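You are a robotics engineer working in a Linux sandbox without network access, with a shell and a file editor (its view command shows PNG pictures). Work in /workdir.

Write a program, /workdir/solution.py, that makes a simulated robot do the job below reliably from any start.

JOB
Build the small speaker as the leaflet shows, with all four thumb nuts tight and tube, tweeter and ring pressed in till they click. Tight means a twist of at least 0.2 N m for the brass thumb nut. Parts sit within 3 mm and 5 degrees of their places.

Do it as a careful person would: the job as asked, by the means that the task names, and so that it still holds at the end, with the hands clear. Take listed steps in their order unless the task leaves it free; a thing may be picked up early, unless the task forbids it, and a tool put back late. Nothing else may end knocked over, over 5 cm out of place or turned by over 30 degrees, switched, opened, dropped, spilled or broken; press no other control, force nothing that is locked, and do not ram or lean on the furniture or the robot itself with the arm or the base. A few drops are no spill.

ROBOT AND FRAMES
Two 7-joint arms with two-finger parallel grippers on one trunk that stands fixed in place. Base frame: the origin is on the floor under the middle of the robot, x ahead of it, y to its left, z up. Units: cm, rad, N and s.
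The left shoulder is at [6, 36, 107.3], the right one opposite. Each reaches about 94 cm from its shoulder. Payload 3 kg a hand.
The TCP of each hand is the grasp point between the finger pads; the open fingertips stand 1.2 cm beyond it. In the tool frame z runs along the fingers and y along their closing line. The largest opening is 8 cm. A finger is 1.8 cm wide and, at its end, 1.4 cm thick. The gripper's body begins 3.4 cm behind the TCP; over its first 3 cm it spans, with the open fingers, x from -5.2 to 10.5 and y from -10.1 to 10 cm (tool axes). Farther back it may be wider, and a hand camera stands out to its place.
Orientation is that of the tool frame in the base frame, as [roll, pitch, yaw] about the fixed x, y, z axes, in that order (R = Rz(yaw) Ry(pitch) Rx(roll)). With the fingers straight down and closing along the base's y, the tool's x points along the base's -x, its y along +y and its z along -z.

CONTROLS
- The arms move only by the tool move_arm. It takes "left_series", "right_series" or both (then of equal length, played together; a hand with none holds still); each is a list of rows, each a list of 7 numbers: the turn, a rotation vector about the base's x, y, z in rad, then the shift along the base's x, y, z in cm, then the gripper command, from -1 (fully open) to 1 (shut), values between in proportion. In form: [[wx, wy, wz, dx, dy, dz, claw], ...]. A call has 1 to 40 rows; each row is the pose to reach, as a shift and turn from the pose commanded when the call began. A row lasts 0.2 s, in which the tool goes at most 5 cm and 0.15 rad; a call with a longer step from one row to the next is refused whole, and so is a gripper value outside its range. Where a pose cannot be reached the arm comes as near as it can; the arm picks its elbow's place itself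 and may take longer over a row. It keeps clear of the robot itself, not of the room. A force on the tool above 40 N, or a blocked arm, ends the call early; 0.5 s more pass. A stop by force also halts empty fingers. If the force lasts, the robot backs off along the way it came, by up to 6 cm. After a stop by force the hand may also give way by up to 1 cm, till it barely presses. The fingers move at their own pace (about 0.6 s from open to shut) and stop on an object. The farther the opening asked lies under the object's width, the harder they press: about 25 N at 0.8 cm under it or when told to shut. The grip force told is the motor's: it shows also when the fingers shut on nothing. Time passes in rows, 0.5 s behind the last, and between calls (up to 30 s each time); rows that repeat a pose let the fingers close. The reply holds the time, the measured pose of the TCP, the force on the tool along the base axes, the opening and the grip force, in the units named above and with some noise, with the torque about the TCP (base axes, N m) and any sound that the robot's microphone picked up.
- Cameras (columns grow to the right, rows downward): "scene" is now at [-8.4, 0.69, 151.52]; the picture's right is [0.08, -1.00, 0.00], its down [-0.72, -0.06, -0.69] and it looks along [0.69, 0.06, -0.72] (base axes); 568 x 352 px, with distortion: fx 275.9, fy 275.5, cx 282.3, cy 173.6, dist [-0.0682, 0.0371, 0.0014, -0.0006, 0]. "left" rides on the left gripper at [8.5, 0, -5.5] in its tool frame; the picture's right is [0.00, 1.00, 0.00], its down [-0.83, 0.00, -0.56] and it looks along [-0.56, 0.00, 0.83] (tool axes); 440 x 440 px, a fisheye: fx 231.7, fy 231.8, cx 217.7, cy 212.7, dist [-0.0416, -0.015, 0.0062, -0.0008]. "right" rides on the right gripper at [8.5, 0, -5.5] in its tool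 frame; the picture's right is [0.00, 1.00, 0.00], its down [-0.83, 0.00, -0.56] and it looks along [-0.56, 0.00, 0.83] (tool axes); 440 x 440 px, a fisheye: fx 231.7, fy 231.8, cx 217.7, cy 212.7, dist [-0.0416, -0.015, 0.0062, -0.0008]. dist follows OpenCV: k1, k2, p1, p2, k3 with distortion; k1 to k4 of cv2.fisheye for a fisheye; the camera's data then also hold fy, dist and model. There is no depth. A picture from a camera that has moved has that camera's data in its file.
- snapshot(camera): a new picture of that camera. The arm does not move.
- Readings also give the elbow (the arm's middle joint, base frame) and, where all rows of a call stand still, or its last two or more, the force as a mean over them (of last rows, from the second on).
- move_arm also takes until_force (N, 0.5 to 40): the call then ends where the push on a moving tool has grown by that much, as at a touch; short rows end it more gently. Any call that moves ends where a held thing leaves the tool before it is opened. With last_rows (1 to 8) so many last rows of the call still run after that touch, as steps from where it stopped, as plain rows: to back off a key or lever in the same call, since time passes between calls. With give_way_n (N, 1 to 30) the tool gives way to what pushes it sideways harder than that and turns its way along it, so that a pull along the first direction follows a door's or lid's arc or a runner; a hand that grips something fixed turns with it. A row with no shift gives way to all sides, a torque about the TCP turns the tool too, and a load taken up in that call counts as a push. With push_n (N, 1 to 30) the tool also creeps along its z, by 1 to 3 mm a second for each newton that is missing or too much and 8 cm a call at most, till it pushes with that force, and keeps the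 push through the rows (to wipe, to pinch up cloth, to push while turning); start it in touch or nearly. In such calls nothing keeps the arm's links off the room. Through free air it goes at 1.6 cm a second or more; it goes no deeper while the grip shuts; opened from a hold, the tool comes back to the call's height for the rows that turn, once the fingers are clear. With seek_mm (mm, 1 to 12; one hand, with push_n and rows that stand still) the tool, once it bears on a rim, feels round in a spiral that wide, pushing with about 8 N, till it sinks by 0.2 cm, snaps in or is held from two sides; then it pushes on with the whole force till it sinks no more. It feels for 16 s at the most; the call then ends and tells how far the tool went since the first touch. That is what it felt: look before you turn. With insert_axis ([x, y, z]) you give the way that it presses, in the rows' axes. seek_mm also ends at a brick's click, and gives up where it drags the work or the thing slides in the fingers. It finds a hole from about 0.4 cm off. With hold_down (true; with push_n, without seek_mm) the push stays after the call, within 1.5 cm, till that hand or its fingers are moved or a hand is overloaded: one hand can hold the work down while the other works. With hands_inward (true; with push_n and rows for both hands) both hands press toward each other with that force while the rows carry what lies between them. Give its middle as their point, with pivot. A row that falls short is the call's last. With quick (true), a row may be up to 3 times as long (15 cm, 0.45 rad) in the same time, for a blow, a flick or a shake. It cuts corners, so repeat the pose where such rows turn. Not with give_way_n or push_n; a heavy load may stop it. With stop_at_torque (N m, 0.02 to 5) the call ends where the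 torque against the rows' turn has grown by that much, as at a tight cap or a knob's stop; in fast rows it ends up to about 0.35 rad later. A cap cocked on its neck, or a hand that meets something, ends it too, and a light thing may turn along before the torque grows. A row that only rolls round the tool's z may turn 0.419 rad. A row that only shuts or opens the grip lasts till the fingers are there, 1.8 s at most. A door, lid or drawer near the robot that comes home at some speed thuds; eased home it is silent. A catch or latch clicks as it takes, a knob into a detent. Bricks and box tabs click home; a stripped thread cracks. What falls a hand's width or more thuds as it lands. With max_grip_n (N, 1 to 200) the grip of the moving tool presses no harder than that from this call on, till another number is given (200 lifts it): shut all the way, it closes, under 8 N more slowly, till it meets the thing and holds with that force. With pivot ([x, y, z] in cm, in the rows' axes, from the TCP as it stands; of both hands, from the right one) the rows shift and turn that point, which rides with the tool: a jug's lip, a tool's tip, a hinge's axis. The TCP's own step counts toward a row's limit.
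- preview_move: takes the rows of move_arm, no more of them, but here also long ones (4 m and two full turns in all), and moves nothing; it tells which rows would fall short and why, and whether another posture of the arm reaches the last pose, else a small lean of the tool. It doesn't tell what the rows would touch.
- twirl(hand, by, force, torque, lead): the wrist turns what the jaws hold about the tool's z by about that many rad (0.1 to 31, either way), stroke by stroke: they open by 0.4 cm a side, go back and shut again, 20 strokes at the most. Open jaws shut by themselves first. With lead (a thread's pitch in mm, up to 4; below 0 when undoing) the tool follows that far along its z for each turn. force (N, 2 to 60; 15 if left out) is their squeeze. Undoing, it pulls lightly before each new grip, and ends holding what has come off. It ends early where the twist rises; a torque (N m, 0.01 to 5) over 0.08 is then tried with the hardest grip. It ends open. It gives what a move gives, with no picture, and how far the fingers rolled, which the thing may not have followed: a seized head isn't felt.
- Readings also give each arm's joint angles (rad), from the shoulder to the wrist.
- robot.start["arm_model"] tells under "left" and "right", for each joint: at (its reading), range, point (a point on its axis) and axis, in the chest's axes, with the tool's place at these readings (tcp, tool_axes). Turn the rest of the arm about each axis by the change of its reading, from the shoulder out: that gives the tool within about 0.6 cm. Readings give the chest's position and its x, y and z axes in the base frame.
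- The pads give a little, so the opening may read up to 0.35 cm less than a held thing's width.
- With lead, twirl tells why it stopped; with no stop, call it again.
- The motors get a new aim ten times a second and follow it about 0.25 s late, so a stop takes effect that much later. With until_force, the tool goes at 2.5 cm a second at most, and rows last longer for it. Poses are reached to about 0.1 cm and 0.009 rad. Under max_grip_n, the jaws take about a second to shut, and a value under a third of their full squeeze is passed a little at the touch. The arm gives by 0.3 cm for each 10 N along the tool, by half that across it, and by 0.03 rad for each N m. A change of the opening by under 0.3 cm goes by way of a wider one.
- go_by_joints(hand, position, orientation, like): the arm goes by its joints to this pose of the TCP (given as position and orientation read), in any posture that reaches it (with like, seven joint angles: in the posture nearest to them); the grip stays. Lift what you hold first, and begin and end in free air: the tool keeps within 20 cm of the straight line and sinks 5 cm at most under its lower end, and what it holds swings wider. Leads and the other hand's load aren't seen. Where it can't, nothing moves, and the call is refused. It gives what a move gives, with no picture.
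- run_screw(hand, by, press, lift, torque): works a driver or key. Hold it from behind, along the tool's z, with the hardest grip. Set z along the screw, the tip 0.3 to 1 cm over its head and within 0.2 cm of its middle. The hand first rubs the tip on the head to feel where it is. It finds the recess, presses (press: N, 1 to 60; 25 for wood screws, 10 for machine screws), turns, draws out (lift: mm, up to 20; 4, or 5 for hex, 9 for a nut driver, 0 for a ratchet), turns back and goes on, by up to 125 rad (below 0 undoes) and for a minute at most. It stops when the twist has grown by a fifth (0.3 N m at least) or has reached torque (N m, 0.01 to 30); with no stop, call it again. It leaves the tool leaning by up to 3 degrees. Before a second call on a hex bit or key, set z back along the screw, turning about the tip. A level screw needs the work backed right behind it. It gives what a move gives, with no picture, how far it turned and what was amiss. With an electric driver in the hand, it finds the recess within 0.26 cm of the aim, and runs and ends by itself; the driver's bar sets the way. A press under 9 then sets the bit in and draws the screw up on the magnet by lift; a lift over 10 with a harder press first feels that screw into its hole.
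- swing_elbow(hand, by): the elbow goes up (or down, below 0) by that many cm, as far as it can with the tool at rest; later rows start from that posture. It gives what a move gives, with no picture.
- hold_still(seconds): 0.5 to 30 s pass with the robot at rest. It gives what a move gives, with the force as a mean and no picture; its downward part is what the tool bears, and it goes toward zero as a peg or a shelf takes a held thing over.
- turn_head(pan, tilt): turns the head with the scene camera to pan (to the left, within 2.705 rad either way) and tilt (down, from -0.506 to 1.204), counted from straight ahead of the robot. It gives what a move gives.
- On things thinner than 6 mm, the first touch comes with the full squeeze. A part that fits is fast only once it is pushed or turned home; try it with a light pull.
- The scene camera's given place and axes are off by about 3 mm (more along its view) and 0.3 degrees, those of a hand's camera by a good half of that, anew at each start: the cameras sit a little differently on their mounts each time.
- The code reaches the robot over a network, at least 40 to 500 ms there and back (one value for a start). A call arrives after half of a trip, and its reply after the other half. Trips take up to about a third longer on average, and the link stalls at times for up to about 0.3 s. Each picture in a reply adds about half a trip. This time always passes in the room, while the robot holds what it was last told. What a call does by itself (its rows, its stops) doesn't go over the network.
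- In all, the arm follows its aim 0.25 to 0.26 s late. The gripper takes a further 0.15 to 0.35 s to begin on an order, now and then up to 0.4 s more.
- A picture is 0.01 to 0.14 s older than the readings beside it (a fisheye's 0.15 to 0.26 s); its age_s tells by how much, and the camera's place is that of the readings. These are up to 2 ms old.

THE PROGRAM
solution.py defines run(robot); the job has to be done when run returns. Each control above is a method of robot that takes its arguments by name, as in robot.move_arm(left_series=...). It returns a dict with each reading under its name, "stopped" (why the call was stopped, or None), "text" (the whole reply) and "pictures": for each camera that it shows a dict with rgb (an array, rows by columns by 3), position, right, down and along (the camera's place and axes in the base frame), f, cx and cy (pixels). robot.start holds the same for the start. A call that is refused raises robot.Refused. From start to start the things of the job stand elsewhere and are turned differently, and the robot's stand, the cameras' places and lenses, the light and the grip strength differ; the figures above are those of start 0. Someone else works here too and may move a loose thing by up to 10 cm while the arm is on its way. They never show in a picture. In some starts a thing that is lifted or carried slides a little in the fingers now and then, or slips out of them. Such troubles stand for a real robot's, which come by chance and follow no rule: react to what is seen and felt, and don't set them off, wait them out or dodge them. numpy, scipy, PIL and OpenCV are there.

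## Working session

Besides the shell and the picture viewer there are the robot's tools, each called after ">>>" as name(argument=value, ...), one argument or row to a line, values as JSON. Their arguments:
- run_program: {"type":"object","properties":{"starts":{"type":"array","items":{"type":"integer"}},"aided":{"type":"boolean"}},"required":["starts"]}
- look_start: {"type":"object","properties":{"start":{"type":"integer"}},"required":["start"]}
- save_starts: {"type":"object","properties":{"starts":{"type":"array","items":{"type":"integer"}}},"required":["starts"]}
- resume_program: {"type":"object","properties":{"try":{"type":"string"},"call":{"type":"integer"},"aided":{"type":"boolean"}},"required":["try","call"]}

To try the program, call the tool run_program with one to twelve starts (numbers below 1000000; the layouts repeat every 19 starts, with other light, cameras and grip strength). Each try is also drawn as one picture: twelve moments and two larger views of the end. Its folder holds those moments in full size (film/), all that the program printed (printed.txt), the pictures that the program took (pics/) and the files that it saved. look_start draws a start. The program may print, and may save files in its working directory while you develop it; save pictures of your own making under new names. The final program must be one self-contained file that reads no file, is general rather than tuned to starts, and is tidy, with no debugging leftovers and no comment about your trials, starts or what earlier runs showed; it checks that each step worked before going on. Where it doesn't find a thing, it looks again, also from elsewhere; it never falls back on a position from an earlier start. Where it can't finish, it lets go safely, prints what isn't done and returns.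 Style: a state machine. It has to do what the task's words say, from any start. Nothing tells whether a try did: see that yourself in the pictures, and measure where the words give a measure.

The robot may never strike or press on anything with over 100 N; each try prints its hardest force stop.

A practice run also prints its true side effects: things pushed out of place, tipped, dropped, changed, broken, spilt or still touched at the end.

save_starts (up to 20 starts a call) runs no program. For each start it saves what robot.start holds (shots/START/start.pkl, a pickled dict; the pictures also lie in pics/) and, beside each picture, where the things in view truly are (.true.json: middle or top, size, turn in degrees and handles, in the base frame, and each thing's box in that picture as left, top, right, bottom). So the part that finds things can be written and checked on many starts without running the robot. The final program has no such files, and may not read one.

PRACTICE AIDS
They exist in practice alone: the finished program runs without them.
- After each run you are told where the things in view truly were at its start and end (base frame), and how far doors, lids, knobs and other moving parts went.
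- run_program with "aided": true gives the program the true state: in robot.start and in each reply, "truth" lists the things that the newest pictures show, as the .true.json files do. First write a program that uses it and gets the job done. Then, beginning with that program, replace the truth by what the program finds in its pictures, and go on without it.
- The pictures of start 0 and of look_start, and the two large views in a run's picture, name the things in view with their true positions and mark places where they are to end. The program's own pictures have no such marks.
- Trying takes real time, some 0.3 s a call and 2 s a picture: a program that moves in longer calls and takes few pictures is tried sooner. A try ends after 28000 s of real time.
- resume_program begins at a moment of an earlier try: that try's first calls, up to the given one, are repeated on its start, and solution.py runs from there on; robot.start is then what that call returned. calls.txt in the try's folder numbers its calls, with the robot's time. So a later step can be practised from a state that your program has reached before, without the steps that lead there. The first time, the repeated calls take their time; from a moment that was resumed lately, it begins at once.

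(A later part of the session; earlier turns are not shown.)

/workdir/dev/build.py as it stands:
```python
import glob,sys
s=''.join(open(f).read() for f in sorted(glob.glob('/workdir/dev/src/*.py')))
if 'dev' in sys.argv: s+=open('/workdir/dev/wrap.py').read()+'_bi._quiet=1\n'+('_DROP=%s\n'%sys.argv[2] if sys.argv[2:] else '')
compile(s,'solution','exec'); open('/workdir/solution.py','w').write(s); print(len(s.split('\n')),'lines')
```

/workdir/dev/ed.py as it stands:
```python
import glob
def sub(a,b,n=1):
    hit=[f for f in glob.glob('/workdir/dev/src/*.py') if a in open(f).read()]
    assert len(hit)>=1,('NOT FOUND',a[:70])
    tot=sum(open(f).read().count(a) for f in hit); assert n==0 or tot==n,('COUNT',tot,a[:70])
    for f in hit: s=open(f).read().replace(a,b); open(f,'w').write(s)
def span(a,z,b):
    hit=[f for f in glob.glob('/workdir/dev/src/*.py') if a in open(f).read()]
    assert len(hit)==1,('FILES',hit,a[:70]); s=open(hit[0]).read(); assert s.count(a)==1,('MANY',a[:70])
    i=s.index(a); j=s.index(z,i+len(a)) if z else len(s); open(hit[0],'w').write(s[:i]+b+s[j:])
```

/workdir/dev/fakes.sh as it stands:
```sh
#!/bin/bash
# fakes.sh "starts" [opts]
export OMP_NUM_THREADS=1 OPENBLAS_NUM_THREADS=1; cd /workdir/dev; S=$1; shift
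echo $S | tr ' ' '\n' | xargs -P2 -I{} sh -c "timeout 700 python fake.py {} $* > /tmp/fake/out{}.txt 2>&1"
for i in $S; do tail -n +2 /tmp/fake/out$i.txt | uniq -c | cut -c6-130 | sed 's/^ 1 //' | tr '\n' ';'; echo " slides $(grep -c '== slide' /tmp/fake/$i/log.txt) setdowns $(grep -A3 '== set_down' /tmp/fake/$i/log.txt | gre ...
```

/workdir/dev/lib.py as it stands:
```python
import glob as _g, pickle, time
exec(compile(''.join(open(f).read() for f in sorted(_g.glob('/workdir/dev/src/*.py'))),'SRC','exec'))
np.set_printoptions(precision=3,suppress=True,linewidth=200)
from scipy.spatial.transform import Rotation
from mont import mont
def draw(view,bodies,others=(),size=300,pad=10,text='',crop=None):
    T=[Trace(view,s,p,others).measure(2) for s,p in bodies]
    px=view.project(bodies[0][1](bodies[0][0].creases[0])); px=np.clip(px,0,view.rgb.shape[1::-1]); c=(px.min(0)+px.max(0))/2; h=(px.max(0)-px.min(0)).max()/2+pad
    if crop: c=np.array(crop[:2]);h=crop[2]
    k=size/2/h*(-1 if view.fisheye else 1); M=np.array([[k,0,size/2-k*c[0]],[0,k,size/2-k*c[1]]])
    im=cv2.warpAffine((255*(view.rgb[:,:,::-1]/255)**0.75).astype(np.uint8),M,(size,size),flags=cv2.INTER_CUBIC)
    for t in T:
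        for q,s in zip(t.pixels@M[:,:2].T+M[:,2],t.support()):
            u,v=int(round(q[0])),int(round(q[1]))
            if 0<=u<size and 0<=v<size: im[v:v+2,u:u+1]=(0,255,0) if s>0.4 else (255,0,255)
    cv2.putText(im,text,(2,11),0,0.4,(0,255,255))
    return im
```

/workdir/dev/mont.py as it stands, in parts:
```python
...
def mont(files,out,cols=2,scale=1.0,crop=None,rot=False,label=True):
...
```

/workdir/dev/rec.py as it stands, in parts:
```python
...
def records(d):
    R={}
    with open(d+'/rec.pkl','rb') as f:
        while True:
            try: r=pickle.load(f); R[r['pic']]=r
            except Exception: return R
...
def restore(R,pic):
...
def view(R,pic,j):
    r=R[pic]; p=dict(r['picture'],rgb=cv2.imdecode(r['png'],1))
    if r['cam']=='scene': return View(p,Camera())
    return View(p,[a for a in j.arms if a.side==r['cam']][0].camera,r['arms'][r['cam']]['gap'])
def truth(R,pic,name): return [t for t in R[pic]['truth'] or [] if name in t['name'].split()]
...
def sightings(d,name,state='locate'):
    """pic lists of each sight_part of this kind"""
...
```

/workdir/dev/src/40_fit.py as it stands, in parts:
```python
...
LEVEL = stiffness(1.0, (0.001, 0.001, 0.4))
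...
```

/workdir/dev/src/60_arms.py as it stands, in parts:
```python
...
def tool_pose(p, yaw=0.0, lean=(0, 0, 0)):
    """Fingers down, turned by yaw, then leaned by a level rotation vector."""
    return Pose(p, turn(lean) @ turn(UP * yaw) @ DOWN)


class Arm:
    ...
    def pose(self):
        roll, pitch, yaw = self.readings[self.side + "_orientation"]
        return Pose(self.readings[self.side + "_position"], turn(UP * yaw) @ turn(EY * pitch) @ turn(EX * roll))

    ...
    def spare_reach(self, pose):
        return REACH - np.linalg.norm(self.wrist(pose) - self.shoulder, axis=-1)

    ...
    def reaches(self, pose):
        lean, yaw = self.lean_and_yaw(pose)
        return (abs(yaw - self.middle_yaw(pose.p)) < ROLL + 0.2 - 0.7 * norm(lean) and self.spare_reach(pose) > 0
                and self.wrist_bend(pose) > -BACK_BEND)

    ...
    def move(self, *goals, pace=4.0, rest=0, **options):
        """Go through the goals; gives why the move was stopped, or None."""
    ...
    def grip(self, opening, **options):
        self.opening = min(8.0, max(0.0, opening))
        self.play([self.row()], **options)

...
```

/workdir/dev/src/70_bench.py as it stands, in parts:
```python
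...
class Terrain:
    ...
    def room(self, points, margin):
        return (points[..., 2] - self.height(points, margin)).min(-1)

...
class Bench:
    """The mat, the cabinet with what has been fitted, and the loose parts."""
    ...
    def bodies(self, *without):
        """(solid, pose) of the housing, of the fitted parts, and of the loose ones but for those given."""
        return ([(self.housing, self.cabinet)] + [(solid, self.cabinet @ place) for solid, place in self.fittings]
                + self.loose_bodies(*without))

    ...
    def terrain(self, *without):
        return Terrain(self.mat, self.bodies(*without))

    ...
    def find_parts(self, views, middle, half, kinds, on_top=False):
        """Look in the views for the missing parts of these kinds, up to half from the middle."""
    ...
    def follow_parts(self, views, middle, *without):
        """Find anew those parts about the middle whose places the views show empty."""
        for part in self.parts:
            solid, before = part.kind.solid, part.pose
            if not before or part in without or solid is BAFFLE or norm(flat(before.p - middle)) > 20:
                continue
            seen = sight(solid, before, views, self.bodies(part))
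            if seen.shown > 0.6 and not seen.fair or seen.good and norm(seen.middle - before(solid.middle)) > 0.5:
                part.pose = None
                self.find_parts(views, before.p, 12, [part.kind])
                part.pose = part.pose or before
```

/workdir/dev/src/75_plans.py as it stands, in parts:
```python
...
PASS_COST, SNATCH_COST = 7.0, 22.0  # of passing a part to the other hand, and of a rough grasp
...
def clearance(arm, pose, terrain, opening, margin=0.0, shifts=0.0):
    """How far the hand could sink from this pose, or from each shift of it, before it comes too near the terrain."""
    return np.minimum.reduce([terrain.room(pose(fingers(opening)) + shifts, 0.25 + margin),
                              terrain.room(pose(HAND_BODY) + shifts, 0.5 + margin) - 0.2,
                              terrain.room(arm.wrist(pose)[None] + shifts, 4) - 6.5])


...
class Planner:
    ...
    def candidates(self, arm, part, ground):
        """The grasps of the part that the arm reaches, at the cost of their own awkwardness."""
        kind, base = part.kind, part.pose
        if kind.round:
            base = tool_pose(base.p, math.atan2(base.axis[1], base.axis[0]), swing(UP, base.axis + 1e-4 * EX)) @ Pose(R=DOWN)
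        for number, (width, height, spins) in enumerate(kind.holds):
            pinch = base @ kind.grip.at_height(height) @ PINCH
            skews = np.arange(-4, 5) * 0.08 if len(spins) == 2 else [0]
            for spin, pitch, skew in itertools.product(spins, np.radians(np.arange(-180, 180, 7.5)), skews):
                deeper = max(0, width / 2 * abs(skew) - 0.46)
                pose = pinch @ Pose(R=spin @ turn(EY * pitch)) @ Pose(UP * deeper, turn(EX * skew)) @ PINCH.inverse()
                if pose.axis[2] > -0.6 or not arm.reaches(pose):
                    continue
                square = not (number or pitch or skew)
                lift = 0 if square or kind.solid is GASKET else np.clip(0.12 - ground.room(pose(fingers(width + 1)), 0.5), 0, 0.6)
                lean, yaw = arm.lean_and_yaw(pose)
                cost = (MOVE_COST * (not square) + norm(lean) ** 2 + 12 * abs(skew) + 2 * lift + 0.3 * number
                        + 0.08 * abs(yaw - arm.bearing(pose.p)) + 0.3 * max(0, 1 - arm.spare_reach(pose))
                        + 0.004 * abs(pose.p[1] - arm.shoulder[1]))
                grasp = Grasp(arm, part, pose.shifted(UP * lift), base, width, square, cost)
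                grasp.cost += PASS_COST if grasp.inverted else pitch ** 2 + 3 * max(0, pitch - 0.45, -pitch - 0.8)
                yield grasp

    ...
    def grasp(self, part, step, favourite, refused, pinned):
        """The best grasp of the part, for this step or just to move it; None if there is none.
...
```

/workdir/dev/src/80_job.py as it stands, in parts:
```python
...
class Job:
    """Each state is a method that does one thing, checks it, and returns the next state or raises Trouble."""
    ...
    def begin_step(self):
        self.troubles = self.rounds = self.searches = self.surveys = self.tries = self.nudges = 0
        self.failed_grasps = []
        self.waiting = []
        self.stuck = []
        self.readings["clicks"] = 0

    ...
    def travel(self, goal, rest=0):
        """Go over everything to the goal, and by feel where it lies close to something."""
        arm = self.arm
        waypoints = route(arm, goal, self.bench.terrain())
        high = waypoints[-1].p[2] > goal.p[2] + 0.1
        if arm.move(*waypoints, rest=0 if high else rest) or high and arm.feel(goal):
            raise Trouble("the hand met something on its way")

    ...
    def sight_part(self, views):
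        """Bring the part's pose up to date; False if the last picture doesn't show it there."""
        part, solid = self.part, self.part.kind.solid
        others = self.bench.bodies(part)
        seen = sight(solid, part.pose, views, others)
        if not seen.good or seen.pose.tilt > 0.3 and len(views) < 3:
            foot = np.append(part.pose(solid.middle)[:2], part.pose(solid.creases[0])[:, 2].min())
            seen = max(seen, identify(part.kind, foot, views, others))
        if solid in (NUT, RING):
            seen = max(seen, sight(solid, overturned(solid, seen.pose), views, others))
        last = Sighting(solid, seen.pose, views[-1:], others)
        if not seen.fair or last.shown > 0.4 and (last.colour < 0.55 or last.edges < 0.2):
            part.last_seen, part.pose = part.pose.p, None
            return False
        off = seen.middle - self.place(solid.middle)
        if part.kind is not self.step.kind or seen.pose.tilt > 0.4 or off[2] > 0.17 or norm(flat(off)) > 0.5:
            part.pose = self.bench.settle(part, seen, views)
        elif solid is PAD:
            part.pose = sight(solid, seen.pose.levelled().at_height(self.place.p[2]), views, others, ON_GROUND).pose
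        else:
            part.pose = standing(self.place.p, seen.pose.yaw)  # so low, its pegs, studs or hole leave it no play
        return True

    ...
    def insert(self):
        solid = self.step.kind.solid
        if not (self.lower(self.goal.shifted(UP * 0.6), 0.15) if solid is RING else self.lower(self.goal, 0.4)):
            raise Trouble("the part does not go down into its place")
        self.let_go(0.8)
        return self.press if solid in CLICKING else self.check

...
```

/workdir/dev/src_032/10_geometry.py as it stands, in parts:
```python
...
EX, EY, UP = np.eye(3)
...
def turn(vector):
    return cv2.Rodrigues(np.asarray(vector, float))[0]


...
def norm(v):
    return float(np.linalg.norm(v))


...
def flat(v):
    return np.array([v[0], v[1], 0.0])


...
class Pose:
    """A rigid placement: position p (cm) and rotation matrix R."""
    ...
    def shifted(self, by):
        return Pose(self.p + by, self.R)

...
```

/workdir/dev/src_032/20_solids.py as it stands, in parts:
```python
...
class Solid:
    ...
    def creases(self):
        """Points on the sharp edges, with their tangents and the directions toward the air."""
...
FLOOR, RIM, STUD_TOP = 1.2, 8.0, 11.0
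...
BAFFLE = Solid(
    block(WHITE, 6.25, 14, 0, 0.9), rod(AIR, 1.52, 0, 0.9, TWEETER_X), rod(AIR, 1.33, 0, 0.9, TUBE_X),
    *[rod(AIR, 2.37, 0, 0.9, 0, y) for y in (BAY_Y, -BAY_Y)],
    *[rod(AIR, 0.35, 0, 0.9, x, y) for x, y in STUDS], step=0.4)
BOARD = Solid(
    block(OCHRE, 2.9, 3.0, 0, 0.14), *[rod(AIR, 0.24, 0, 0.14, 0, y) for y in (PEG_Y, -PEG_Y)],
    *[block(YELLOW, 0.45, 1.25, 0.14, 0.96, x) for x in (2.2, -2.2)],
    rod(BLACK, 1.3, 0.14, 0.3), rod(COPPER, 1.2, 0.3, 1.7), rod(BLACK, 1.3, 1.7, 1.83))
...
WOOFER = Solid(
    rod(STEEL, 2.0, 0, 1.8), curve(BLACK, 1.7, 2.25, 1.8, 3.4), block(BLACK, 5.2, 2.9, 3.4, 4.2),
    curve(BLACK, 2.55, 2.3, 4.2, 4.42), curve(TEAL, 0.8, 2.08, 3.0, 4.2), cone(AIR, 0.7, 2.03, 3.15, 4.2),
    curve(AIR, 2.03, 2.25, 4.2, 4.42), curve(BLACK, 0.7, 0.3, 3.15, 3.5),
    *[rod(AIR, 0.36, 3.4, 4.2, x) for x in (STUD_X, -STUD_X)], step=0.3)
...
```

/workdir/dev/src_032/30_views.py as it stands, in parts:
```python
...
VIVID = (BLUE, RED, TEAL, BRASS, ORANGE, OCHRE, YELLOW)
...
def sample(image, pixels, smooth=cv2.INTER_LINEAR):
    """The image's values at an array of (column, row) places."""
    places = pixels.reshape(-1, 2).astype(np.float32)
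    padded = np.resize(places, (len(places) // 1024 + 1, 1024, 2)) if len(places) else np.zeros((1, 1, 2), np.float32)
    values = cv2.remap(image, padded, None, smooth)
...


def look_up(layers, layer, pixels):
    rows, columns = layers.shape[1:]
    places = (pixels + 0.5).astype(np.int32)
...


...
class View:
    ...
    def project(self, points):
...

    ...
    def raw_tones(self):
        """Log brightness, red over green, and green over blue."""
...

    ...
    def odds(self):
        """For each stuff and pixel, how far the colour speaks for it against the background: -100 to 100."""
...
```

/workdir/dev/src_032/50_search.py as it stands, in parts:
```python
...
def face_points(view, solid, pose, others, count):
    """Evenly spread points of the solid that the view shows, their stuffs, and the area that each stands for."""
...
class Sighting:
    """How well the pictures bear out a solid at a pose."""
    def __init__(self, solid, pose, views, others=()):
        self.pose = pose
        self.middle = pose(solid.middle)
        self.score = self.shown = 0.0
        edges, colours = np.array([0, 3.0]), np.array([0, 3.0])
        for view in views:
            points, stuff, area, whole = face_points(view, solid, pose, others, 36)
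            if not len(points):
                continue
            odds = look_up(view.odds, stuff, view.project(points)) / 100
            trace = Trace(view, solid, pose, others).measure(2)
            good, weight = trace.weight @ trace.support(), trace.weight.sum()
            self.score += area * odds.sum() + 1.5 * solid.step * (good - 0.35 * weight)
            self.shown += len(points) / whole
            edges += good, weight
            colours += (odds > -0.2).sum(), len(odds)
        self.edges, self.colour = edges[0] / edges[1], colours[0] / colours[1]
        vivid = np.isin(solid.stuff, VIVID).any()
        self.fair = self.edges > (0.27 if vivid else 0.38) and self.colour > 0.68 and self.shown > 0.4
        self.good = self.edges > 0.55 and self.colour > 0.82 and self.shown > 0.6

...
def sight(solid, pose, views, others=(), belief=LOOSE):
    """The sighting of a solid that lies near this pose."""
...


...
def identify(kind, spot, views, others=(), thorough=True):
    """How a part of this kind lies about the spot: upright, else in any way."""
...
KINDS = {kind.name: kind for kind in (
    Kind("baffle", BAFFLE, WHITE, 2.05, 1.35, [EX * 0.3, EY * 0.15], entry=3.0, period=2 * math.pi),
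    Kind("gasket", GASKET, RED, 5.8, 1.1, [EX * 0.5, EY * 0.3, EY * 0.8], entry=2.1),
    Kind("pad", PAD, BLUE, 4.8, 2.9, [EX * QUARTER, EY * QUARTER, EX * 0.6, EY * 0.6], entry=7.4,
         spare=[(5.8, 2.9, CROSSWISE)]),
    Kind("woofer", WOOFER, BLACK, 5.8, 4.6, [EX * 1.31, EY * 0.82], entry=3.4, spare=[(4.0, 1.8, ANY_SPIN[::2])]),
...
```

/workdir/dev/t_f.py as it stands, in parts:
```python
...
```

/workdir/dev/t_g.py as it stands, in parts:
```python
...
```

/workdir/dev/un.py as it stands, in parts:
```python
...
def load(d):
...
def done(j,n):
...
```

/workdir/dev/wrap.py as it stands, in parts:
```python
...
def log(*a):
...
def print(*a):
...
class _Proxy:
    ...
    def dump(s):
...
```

```bash
cd /workdir/dev && export OMP_NUM_THREADS=1 && python - <<'EOF'
from ed import *
sub('''        edges, colours = np.array([0, 3.0]), np.array([0, 3.0])
''','''        edges, colours, hues = np.array([0, 3.0]), np.array([0, 3.0]), np.array([0, 20.0])
''')
sub('''            colours += (odds > -0.2).sum(), len(odds)
        self.edges, self.colour = edges[0] / edges[1], colours[0] / colours[1]
        vivid = np.isin(solid.stuff, VIVID).any()
        self.fair = self.edges > (0.27 if vivid else 0.38) and self.colour > 0.68 and self.shown > 0.4
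''','''            for count, among in ((colours, odds), (hues, odds[np.isin(stuff, VIVID)])):
                count += (among > -0.2).sum(), len(among)
        self.edges, self.colour, self.hue = (matching / whole for matching, whole in (edges, colours, hues))
        # Glare turns black to grey, so any two of the three signs will do.
        signs = sum((self.edges > 0.38, self.colour > 0.68, self.hue > 0.6), 0)
        self.fair = self.edges > 0.27 and signs > 1 and self.shown > 0.4
''')
sub("(last.colour < 0.55 or last.edges < 0.2)","(max(last.colour, last.hue) < 0.55 or last.edges < 0.2)")
sub("                grasp.cost += PASS_COST if grasp.inverted else pitch ** 2 + 3 * max(0, pitch - 0.45, -pitch - 0.8)\n",
"""                # Pitched far backward, the camera would meet the mat before the part stands upright.
                grasp.cost += PASS_COST if grasp.inverted else pitch ** 2 + max(0, 3 * (pitch - 0.45), -9 * (pitch + 0.8))
""")
EOF
ls -d ../runs/*/rec.pkl | cut -d/ -f3 | tr '\n' ' '
cat > t_h.py <<'EOF'
from rec import *
import glob,sys
ds=sorted(d[:-8] for d in glob.glob('/workdir/runs/*/rec.pkl') if int(d.split('/')[3][:3])>=25)[int(sys.argv[1])::2]
out=[];fol=[]
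for d in ds:
    R=records(d)
    for name,K in KINDS.items():
        for pics in sightings(d,name):
            if not pics or pics[-1]+1 not in R: continue
            j=restore(R,pics[-1]); vs=[view(R,k,j) for k in pics]; p=j.part
            if p is None or not p.pose or j.step is None: continue
            ok=j.sight_part(vs)
            if not ok: print('LOST',d,name,pics); continue
            s=Sighting(K.solid,p.pose,vs,j.bench.bodies(p)); l=Sighting(K.solid,p.pose,vs[-1:],j.bench.bodies(p))
            out.append((name,s.edges,s.colour,s.hue,l.edges,l.colour,l.hue,l.shown,d[-12:],pics))
            for q in j.bench.parts:
                if q is p or not q.pose or q.kind.solid is BAFFLE or norm(flat(q.pose.p-p.pose.p))>20: continue
                S=q.kind.solid; s=sight(S,q.pose,vs,j.bench.bodies(q)); T=[t for k in pics for t in truth(R,k,'crossover' if S is BOARD else q.kind.name)]
                err=min([norm(flat(q.pose(S.middle)-t['centre'])) for t in T],default=-1); e2=min([norm(flat(s.middle-t['centre'])) for t in T],default=-1)
                fol.append((q.kind.name,s.edges,s.colour,s.hue,s.shown,err,e2,s.fair,s.good,d[-12:],pics))
pickle.dump((out,fol),open('/tmp/h%s.pkl'%sys.argv[1],'wb'))
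EOF
(timeout 550 python t_h.py 0 & timeout 550 python t_h.py 1; wait)
```

```text
021_start0 021_start1 021_start12 021_start13 021_start14 021_start17 021_start2 021_start3 021_start4 021_start5 021_start7 021_start9 025_start0 025_start1 025_start10 025_start11 025_start13 025_start14 025_start15 025_start16 025_start18 025_start5 025_start6 025_start8 026_start21 026_start22 026_start24 026_start25 026_start26 026_start28 026_start29 026_start31 026_start32 026_start35 026_start36 026_start39 028_start28 029_start28 030_start31 031_start42 031_start44 031_start46 031_start47 031_start49 031_start50 031_start51 031_start52 031_start53 031_start56 031_start57 031_start58 035_start10 035_start16 035_start2 035_start305 035_start313 035_start317 035_start5002 035_start7 LOST /workdir/runs/035_start305 woofer [114, 115]
```

```bash
cd /workdir/dev && cat > /tmp/a.py <<'EOF'
import pickle,numpy as np
np.set_printoptions(precision=2,suppress=True,linewidth=200)
O=[];F=[]
for k in '01': a,b=pickle.load(open('/tmp/h%s.pkl'%k,'rb')); O+=a;F+=b
print('kind n | edges colour hue (min,5%) | last edges colour hue')
for n in sorted({o[0] for o in O}):
    A=np.array([o[1:8] for o in O if o[0]==n]); L=A[A[:,6]>0.4]; print(n,len(A),A[:,:3].min(0),np.percentile(A[:,:3],5,0),'|',L[:,3:6].min(0),np.percentile(L[:,3:6],5,0))
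print(len(F))
for n in sorted({o[0] for o in F}):
    A=np.array([o[1:9] for o in F if o[0]==n and o[4]>0.6 and 0<=o[5]<1.5],float); m=A[:,1:3].max(1); print(n,len(A),'notfair',int((1-A[:,6]).sum()),'low colour',np.sort(m)[:5],'err',np.percentile(A[:,4],[50,95,100]),'good err',np.percentile(A[A[:,7]>0,5],[50,95,100]))
for f in F:
    if f[5]>1.5 and f[4]>0.6: print(f[0],np.array(f[1:7]),f[9:])
EOF
python /tmp/a.py
```

```text
kind n | edges colour hue (min,5%) | last edges colour hue
baffle 45 [0.82 0.98 0.  ] [0.85 0.98 0.  ] | [0.82 0.97 0.  ] [0.84 0.98 0.  ]
board 113 [0.43 0.86 0.87] [0.49 0.88 0.88] | [0.36 0.76 0.75] [0.44 0.86 0.86]
gasket 102 [0.68 0.96 0.94] [0.71 0.97 0.96] | [0.64 0.94 0.92] [0.68 0.97 0.95]
nut 266 [0.24 0.82 0.82] [0.43 0.87 0.86] | [0.22 0.75 0.73] [0.33 0.88 0.86]
pad 112 [0.47 0.78 0.78] [0.49 0.88 0.88] | [0.34 0.78 0.77] [0.46 0.87 0.86]
ring 56 [0.61 0.91 0.9 ] [0.64 0.92 0.91] | [0.52 0.88 0.86] [0.61 0.91 0.89]
tube 53 [0.44 0.91 0.  ] [0.45 0.92 0.  ] | [0.36 0.89 0.  ] [0.45 0.92 0.  ]
tweeter 51 [0.59 0.85 0.  ] [0.6  0.89 0.  ] | [0.53 0.88 0.  ] [0.58 0.89 0.  ]
woofer 208 [0.42 0.83 0.  ] [0.53 0.89 0.58] | [0.39 0.76 0.  ] [0.51 0.89 0.  ]
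2000
gasket 143 notfair 0 low colour [0.9  0.9  0.91 0.91 0.92] err [0.08 0.15 0.18] good err [0.07 0.24 0.43]
nut 636 notfair 10 low colour [0.54 0.59 0.59 0.6  0.64] err [0.11 0.27 1.22] good err [0.08 0.26 1.2 ]
pad 73 notfair 0 low colour [0.87 0.88 0.88 0.88 0.89] err [0.08 1.03 1.03] good err [0.07 0.12 0.19]
ring 327 notfair 0 low colour [0.83 0.84 0.85 0.85 0.85] err [0.06 0.11 0.11] good err [0.06 0.17 0.42]
tube 204 notfair 3 low colour [0.74 0.75 0.76 0.76 0.76] err [0.09 0.52 0.64] good err [0.15 0.52 1.55]
tweeter 203 notfair 2 low colour [0.64 0.66 0.68 0.7  0.71] err [0.07 0.13 0.16] good err [0.07 0.24 0.42]
woofer 204 notfair 1 low colour [0.53 0.85 0.87 0.89 0.89] err [0.07 0.13 0.15] good err [0.07 0.16 0.23]
nut [0.   0.   0.   2.   4.94 5.19] ('/026_start31', [51, 52])
nut [0.   0.   0.   3.   4.94 4.9 ] ('/026_start31', [51, 52, 53])
nut [0.02 0.   0.   2.   4.94 4.91] ('/026_start31', [54, 55])
nut [0.   0.   0.   1.72 4.97 4.73] ('/026_start31', [57, 58])
nut [0.   0.   0.   2.57 4.97 4.62] ('/026_start31', [57, 58, 59])
nut [0.01 0.   0.   1.87 5.06 5.14] ('/026_start31', [60, 61])
nut [0.   0.   0.   2.   5.06 5.04] ('/026_start31', [63, 64])
nut [0.   0.   0.   2.   5.06 5.04] ('/026_start31', [63, 64, 65])
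nut [0.   0.   0.   2.   5.06 5.05] ('/026_start31', [67, 68])
nut [0.   0.   0.   3.   5.06 5.06] ('/026_start31', [67, 68, 69])
nut [0.   0.   0.   2.   5.06 4.98] ('/026_start31', [71, 72])
nut [0.01 0.   0.   3.   5.06 5.15] ('/026_start31', [71, 72, 73])
nut [0.   0.   0.   1.35 5.06 4.82] ('/026_start31', [75, 76])
nut [0.   0.   0.   2.5  5.06 5.13] ('/026_start31', [75, 76, 77])
nut [0.   0.   0.   2.   5.06 5.05] ('/026_start31', [79, 80])
nut [0.04 0.   0.   3.   5.06 4.94] ('/026_start31', [79, 80, 81])
nut [0.01 0.   0.   1.96 5.13 5.52] ('/026_start31', [83, 84])
nut [0.02 0.   0.   2.98 5.13 4.6 ] ('/026_start31', [83, 84, 85])
nut [ 0.14  0.56  0.55  2.   11.56 11.09] ('35_start5002', [135, 136])
```

```bash
cd /workdir/dev && export OMP_NUM_THREADS=1 && python - <<'EOF'
from ed import *
span("            seen = sight(solid, before, views, self.bodies(part))\n","\n\n\n","""            seen = sight(solid, before, views, self.bodies(part))
            if seen.shown > 0.6 and seen.absent:
                part.pose = None
                self.find_parts(views, before.p, 12, [part.kind])
                part.pose = part.pose or before
            elif seen.good and norm(flat(seen.middle - before(solid.middle))) > 0.8:
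                part.pose = seen.pose""")
sub('''        signs = sum((self.edges > 0.38, self.colour > 0.68, self.hue > 0.6), 0)
''','''        signs = sum((self.edges > 0.38, self.colour > 0.68, self.hue > 0.6))
        self.absent = self.shown > 0.4 and (self.edges < 0.2 or max(self.colour, self.hue) < 0.5)
''')
span("        last = Sighting(solid, seen.pose, views[-1:], others)\n","            part.last_seen, part.pose","""        if not seen.fair or Sighting(solid, seen.pose, views[-1:], others).absent:
""")
EOF
cat > /tmp/b.py <<'EOF'
import sys; sys.path.insert(0,'/workdir/dev')
from rec import *
R=records('/workdir/runs/035_start305'); j=restore(R,115); b=j.bench; vs=[view(R,k,j) for k in (114,115)]; p=j.part; O=b.bodies(p)
print(truth(R,115,'woofer')[-1])
s=sight(WOOFER,p.pose,vs,O); foot=np.append(p.pose(WOOFER.middle)[:2],p.pose(WOOFER.creases[0])[:,2].min()); q=identify(p.kind,foot,vs,O)
for x in (s,q): print(x.middle,x.pose.tilt,x.edges,x.colour,x.hue,x.score,x.fair)
mont([draw(v,[(WOOFER,max(s,q).pose)],O,size=380,pad=30) for v in vs],'/tmp/m.png',2)
F=sum((pickle.load(open('/tmp/h%s.pkl'%k,'rb'))[1] for k in '01'),[])
print([(f[0],round(f[1],2)) for f in F if f[4]>0.6 and 0<=f[5]<1.5 and f[1]<0.3])
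EOF
python /tmp/b.py; sed -i '$d' t_f.py; python t_f.py; python t_g.py > /tmp/g.txt; tail -7 /tmp/g.txt; python /tmp/b.py >/dev/null
```

```text
{'name': 'small woofer', 'centre': [66.1, -35.0, 76.3], 'size': [5.8, 10.4, 4.5], 'yaw': -29.0, 'tilt': 76, 'foot_top_z': [73.0, 79.7]}
[ 64.356 -33.541  77.21 ] 0.5283462778416775 0.05361772485726147 0.31077844311377245 0.0 -99.93791825910225 False
[ 66.104 -34.859  76.068] 1.3090825168797076 0.36698920114923295 0.8971571906354515 0.5942028985507246 60.09883033568671 False
[('nut', np.float64(0.29)), ('nut', np.float64(0.27)), ('nut', np.float64(0.21)), ('nut', np.float64(0.29)), ('nut', np.float64(0.29)), ('tube', np.float64(0.29))]
(54, 57) True e0.62 c0.87 last 0.58 0.87 2.6s [('board', '[57.936 22.865 73.86 ] yaw5 tilt0.0'), ('tube', '[57.52  17.012 73.893] yaw-0 tilt1.8')]
    right 4.4 False []
(65, 67) True e0.49 c0.72 last 0.42 0.62 1.5s [('board', '[57.861 22.874 73.86 ] yaw5 tilt0.0'), ('tube', '[57.84  17.107 74.007] yaw-0 tilt5.6')]
    right 4.4 False []
(79, 81) True e0.66 c0.88 last 0.65 0.87 2.3s [('board', '[57.901 22.86  73.86 ] yaw5 tilt0.0'), ('tube', '[57.479 16.955 73.696] yaw0 tilt0.8')]
    right 4.4 False []
(91, 93) False e0.42 c0.55 last 0.38 0.55 0.2s [('tube', '[57.399 16.867 73.878] yaw0 tilt1.2')]
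(99, 101) True e0.69 c0.87 last 0.70 0.86 0.3s [('board', '[57.885 22.846 73.86 ] yaw5 tilt0.0'), ('tube', '[57.332 16.906 73.846] yaw-0 tilt0.9')]
    right 4.4 False []
true [ 82.015 -32.926  76.574] 0.4658935759048656 0.4883849557522124 2.0 20.989905789181318
0 2 [[80.6, -33.2, 73.8], [84.0, -21.7, 73.8]]
   [ 80.629 -33.245  73.831] [ 81.99  -32.905  76.498] tilt 44 e0.46 c0.49 sc21
   [ 84.011 -21.71   73.831] [ 83.08  -19.668  75.169] tilt 57 e0.11 c0.76 sc-14
1 2 [[80.6, -33.2, 73.8], [83.5, -21.7, 73.8]]
   [ 80.629 -33.245  73.831] [ 81.99  -32.905  76.498] tilt 44 e0.46 c0.49 sc21
   [ 83.511 -21.715  73.831] [ 83.398 -19.781  76.199] tilt 44 e0.04 c0.63 sc-35
```

View /tmp/m.png

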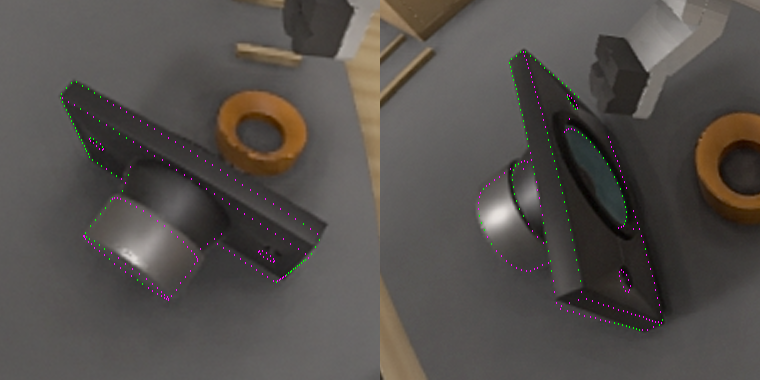

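```bash
cd /workdir/dev && export OMP_NUM_THREADS=1 && python - <<'EOF'
from ed import *
sub("np.array([0, 20.0])","np.array([0, 12.0])"); sub("self.hue > 0.6))","self.hue > 0.55))")
EOF
cat > /tmp/b.py <<'EOF'
import sys; sys.path.insert(0,'/workdir/dev')
from un import *
j,V=load('/workdir/runs/033_start313'); b=j.bench; done(j,0); P=j.part.pose
for k in (57,67,81,91,93):
    v=V(k); P=sight(BOARD,P,[V(79),V(81)],belief=LEVEL).pose; pts,st,_,_=face_points(v,BOARD,P,b.bodies(j.part),36); px=v.project(pts); o=look_up(v.odds,st,px)>-20; t=sample(v.raw_tones(),px)-v.camera.white
    print(k,[(int(s),int((st==s).sum()),round(float(o[st==s].mean()),2),np.median(t[st==s],0).round(2).tolist()) for s in set(st)])
mont([draw(V(k),[(BOARD,P)],size=280,pad=30) for k in (81,67,91,93)],'/tmp/m.png',4)
EOF
python /tmp/b.py
```

```text
57 [(13, 48, 1.0, [3.98, 0.67, 0.87]), (11, 508, 0.88, [4.5, 0.23, 0.61]), (12, 148, 0.97, [4.8, 0.18, 1.03]), (4, 164, 0.79, [3.71, 0.01, 0.02])]
67 [(13, 46, 1.0, [3.84, 0.63, 0.76]), (11, 508, 0.44, [4.58, 0.19, 0.42]), (12, 150, 0.95, [4.66, 0.18, 0.96]), (4, 165, 0.77, [4.0, 0.01, 0.01])]
81 [(13, 48, 1.0, [4.0, 0.68, 0.9]), (11, 502, 0.87, [4.54, 0.24, 0.63]), (12, 148, 0.99, [4.8, 0.18, 1.05]), (4, 164, 0.73, [3.74, 0.01, 0.01])]
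91 [(13, 27, 0.85, [3.89, 0.53, 0.64]), (11, 518, 0.48, [4.73, 0.2, 0.44]), (12, 148, 0.78, [4.94, 0.18, 0.83]), (4, 177, 0.56, [4.16, 0.0, 0.01])]
93 [(13, 46, 0.96, [3.84, 0.62, 0.73]), (11, 505, 0.32, [4.68, 0.18, 0.38]), (12, 150, 0.97, [4.88, 0.17, 0.78]), (4, 164, 0.73, [4.13, 0.01, 0.01])]
```

View /tmp/m.png

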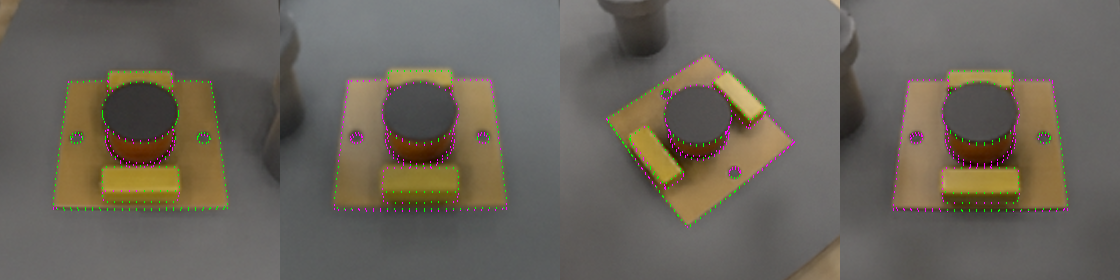

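```bash
cd /workdir && cat > dev/xE.py <<'EOF'

_carry = Job.carry
def carry(self):
    arm, part = self.arm, self.arm.load; n = getattr(part, 'forced', 0); S = part.kind.solid
    plan = {'woofer': ['side', 'edge'], 'tweeter': ['edge'], 'tube': ['edge'], 'ring': ['edge']}.get(part.kind.name, [])
    if n < len(plan):
        part.forced = n + 1; rng = np.random.default_rng(int(abs(arm.pose.p[0] * 100 + arm.pose.p[1] * 10000))); T = self.bench.terrain()
        for k in range(3000):
            if plan[n] == 'side':
                spot = self.bench.mat([rng.uniform(-14, 14), arm.sign * rng.uniform(0, 40), 0])
                pose = tool_pose(spot + UP * 8.4, rng.uniform(-1.5, 1.5)) @ Pose(R=turn(EX * rng.choice([-1.1, 1.1])))
            else:
                at = [rng.uniform(-6, 6), arm.sign * rng.uniform(14, 15.2), RIM + 3] if rng.random() < 0.6 else [-rng.uniform(6.3, 7.5), arm.sign * rng.uniform(0, 14), RIM + 3]
                pose = tool_pose(self.bench.cabinet(at) + part.kind.grip.p, rng.uniform(-0.8, 0.8))
            if arm.reaches(pose) and arm.spare_reach(pose) > 1 and clearance(arm, pose, T, 8, 0.5) > 0.1 and T.room(pose(arm.held(S.creases[0])), 1) > 0.1:
                self.travel(pose); log('PRINT FORCED', plan[n], part.kind.name); part.last_seen = pose(arm.held.p); arm.load = None; arm.grip(8); arm.move(arm.pose.shifted(-3 * arm.pose.axis), pace=0.6)
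                self.begin_step()
                return self.choose
    return _carry(self)
Job.carry = carry
_binit = Bench.__init__
def _b2(self):
    _binit(self); self.steps = [s for s in self.steps if s.kind.name != 'nut']
Bench.__init__ = _b2
EOF
export OMP_NUM_THREADS=1; time EXTRA=/workdir/dev/xE.py dev/fakes.sh "9 1 5 13"; for i in 9 1 5 13; do grep -E "load woofer.*tilt7" /tmp/fake/$i/log.txt | sed -E 's/.*held.*\] \[/[/' | tr '\n' ' '; echo; done
```

```text
The speaker is built.;t 727 calls 424 pics 113 cpu 101 mem 254;9 warn [] loose ['brass thumb nut', 'brass thumb nut', 'brass thumb nut', 'brass thumb nut']; slides 1 setdowns woofer woofer 
tube: the tube is not where it was;tube: the fingers missed their hold on the cabinet; 2 tube: the tube is not where it was;tube: the tube cannot be gripped as it lies;tube: the tube is not where it was; 5 tube: the tube cannot be gripped as it lies;Not done: tube, tweeter, ring;t 1035 calls 588 pics 182 cpu 232 mem 256;1 warn ['reach', 'hit bass tube'] loose ['brass thumb nut', 'brass thumb nut', 'brass thumb nut', 'brass thumb nut', 'dome; slides 5 setdowns board gasket woofer woofer woofer woofer tube 
11 left woofer: the woofer cannot be gripped as it lies;Not done: left woofer, right woofer, tube, tweeter, ring;t 583 calls 334 pics 109 cpu 83 mem 258;5 warn [] loose ['small woofer', 'small woofer', 'brass thumb nut', 'brass thumb nut', 'brass thumb nut', 'brass thumb nut; slides 3 setdowns board woofer 
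tube: the hand met something on its way; 2 tube: the tube is not where it was;tube: a tube is nowhere to be seen;tube: the tube is not where it was;tube: the tube cannot be gripped as it lies; 3 tube: the tube is not where it was;Not done: tube, tweeter, ring;t 942 calls 519 pics 164 cpu 206 mem 256;13 warn ['reach', 'hit bass tube'] loose ['brass thumb nut', 'brass thumb nut', 'brass thumb nut', 'brass thumb nut', 'dom; slides 6 setdowns woofer woofer 
[ 0.92  0.   -0.38] [ 0.92  0.   -0.38] 
[ 0.92 -0.   -0.38] [ 0.92 -0.   -0.38] 

[ 0.92 -0.   -0.38] [ 0.92  0.   -0.38] 
real	6m32.637s
user	10m16.078s
sys	0m5.527s
```

```bash
cd /workdir && python dev/build.py dev && cat dev/xE.py >> solution.py
```

```text
2256 lines
```

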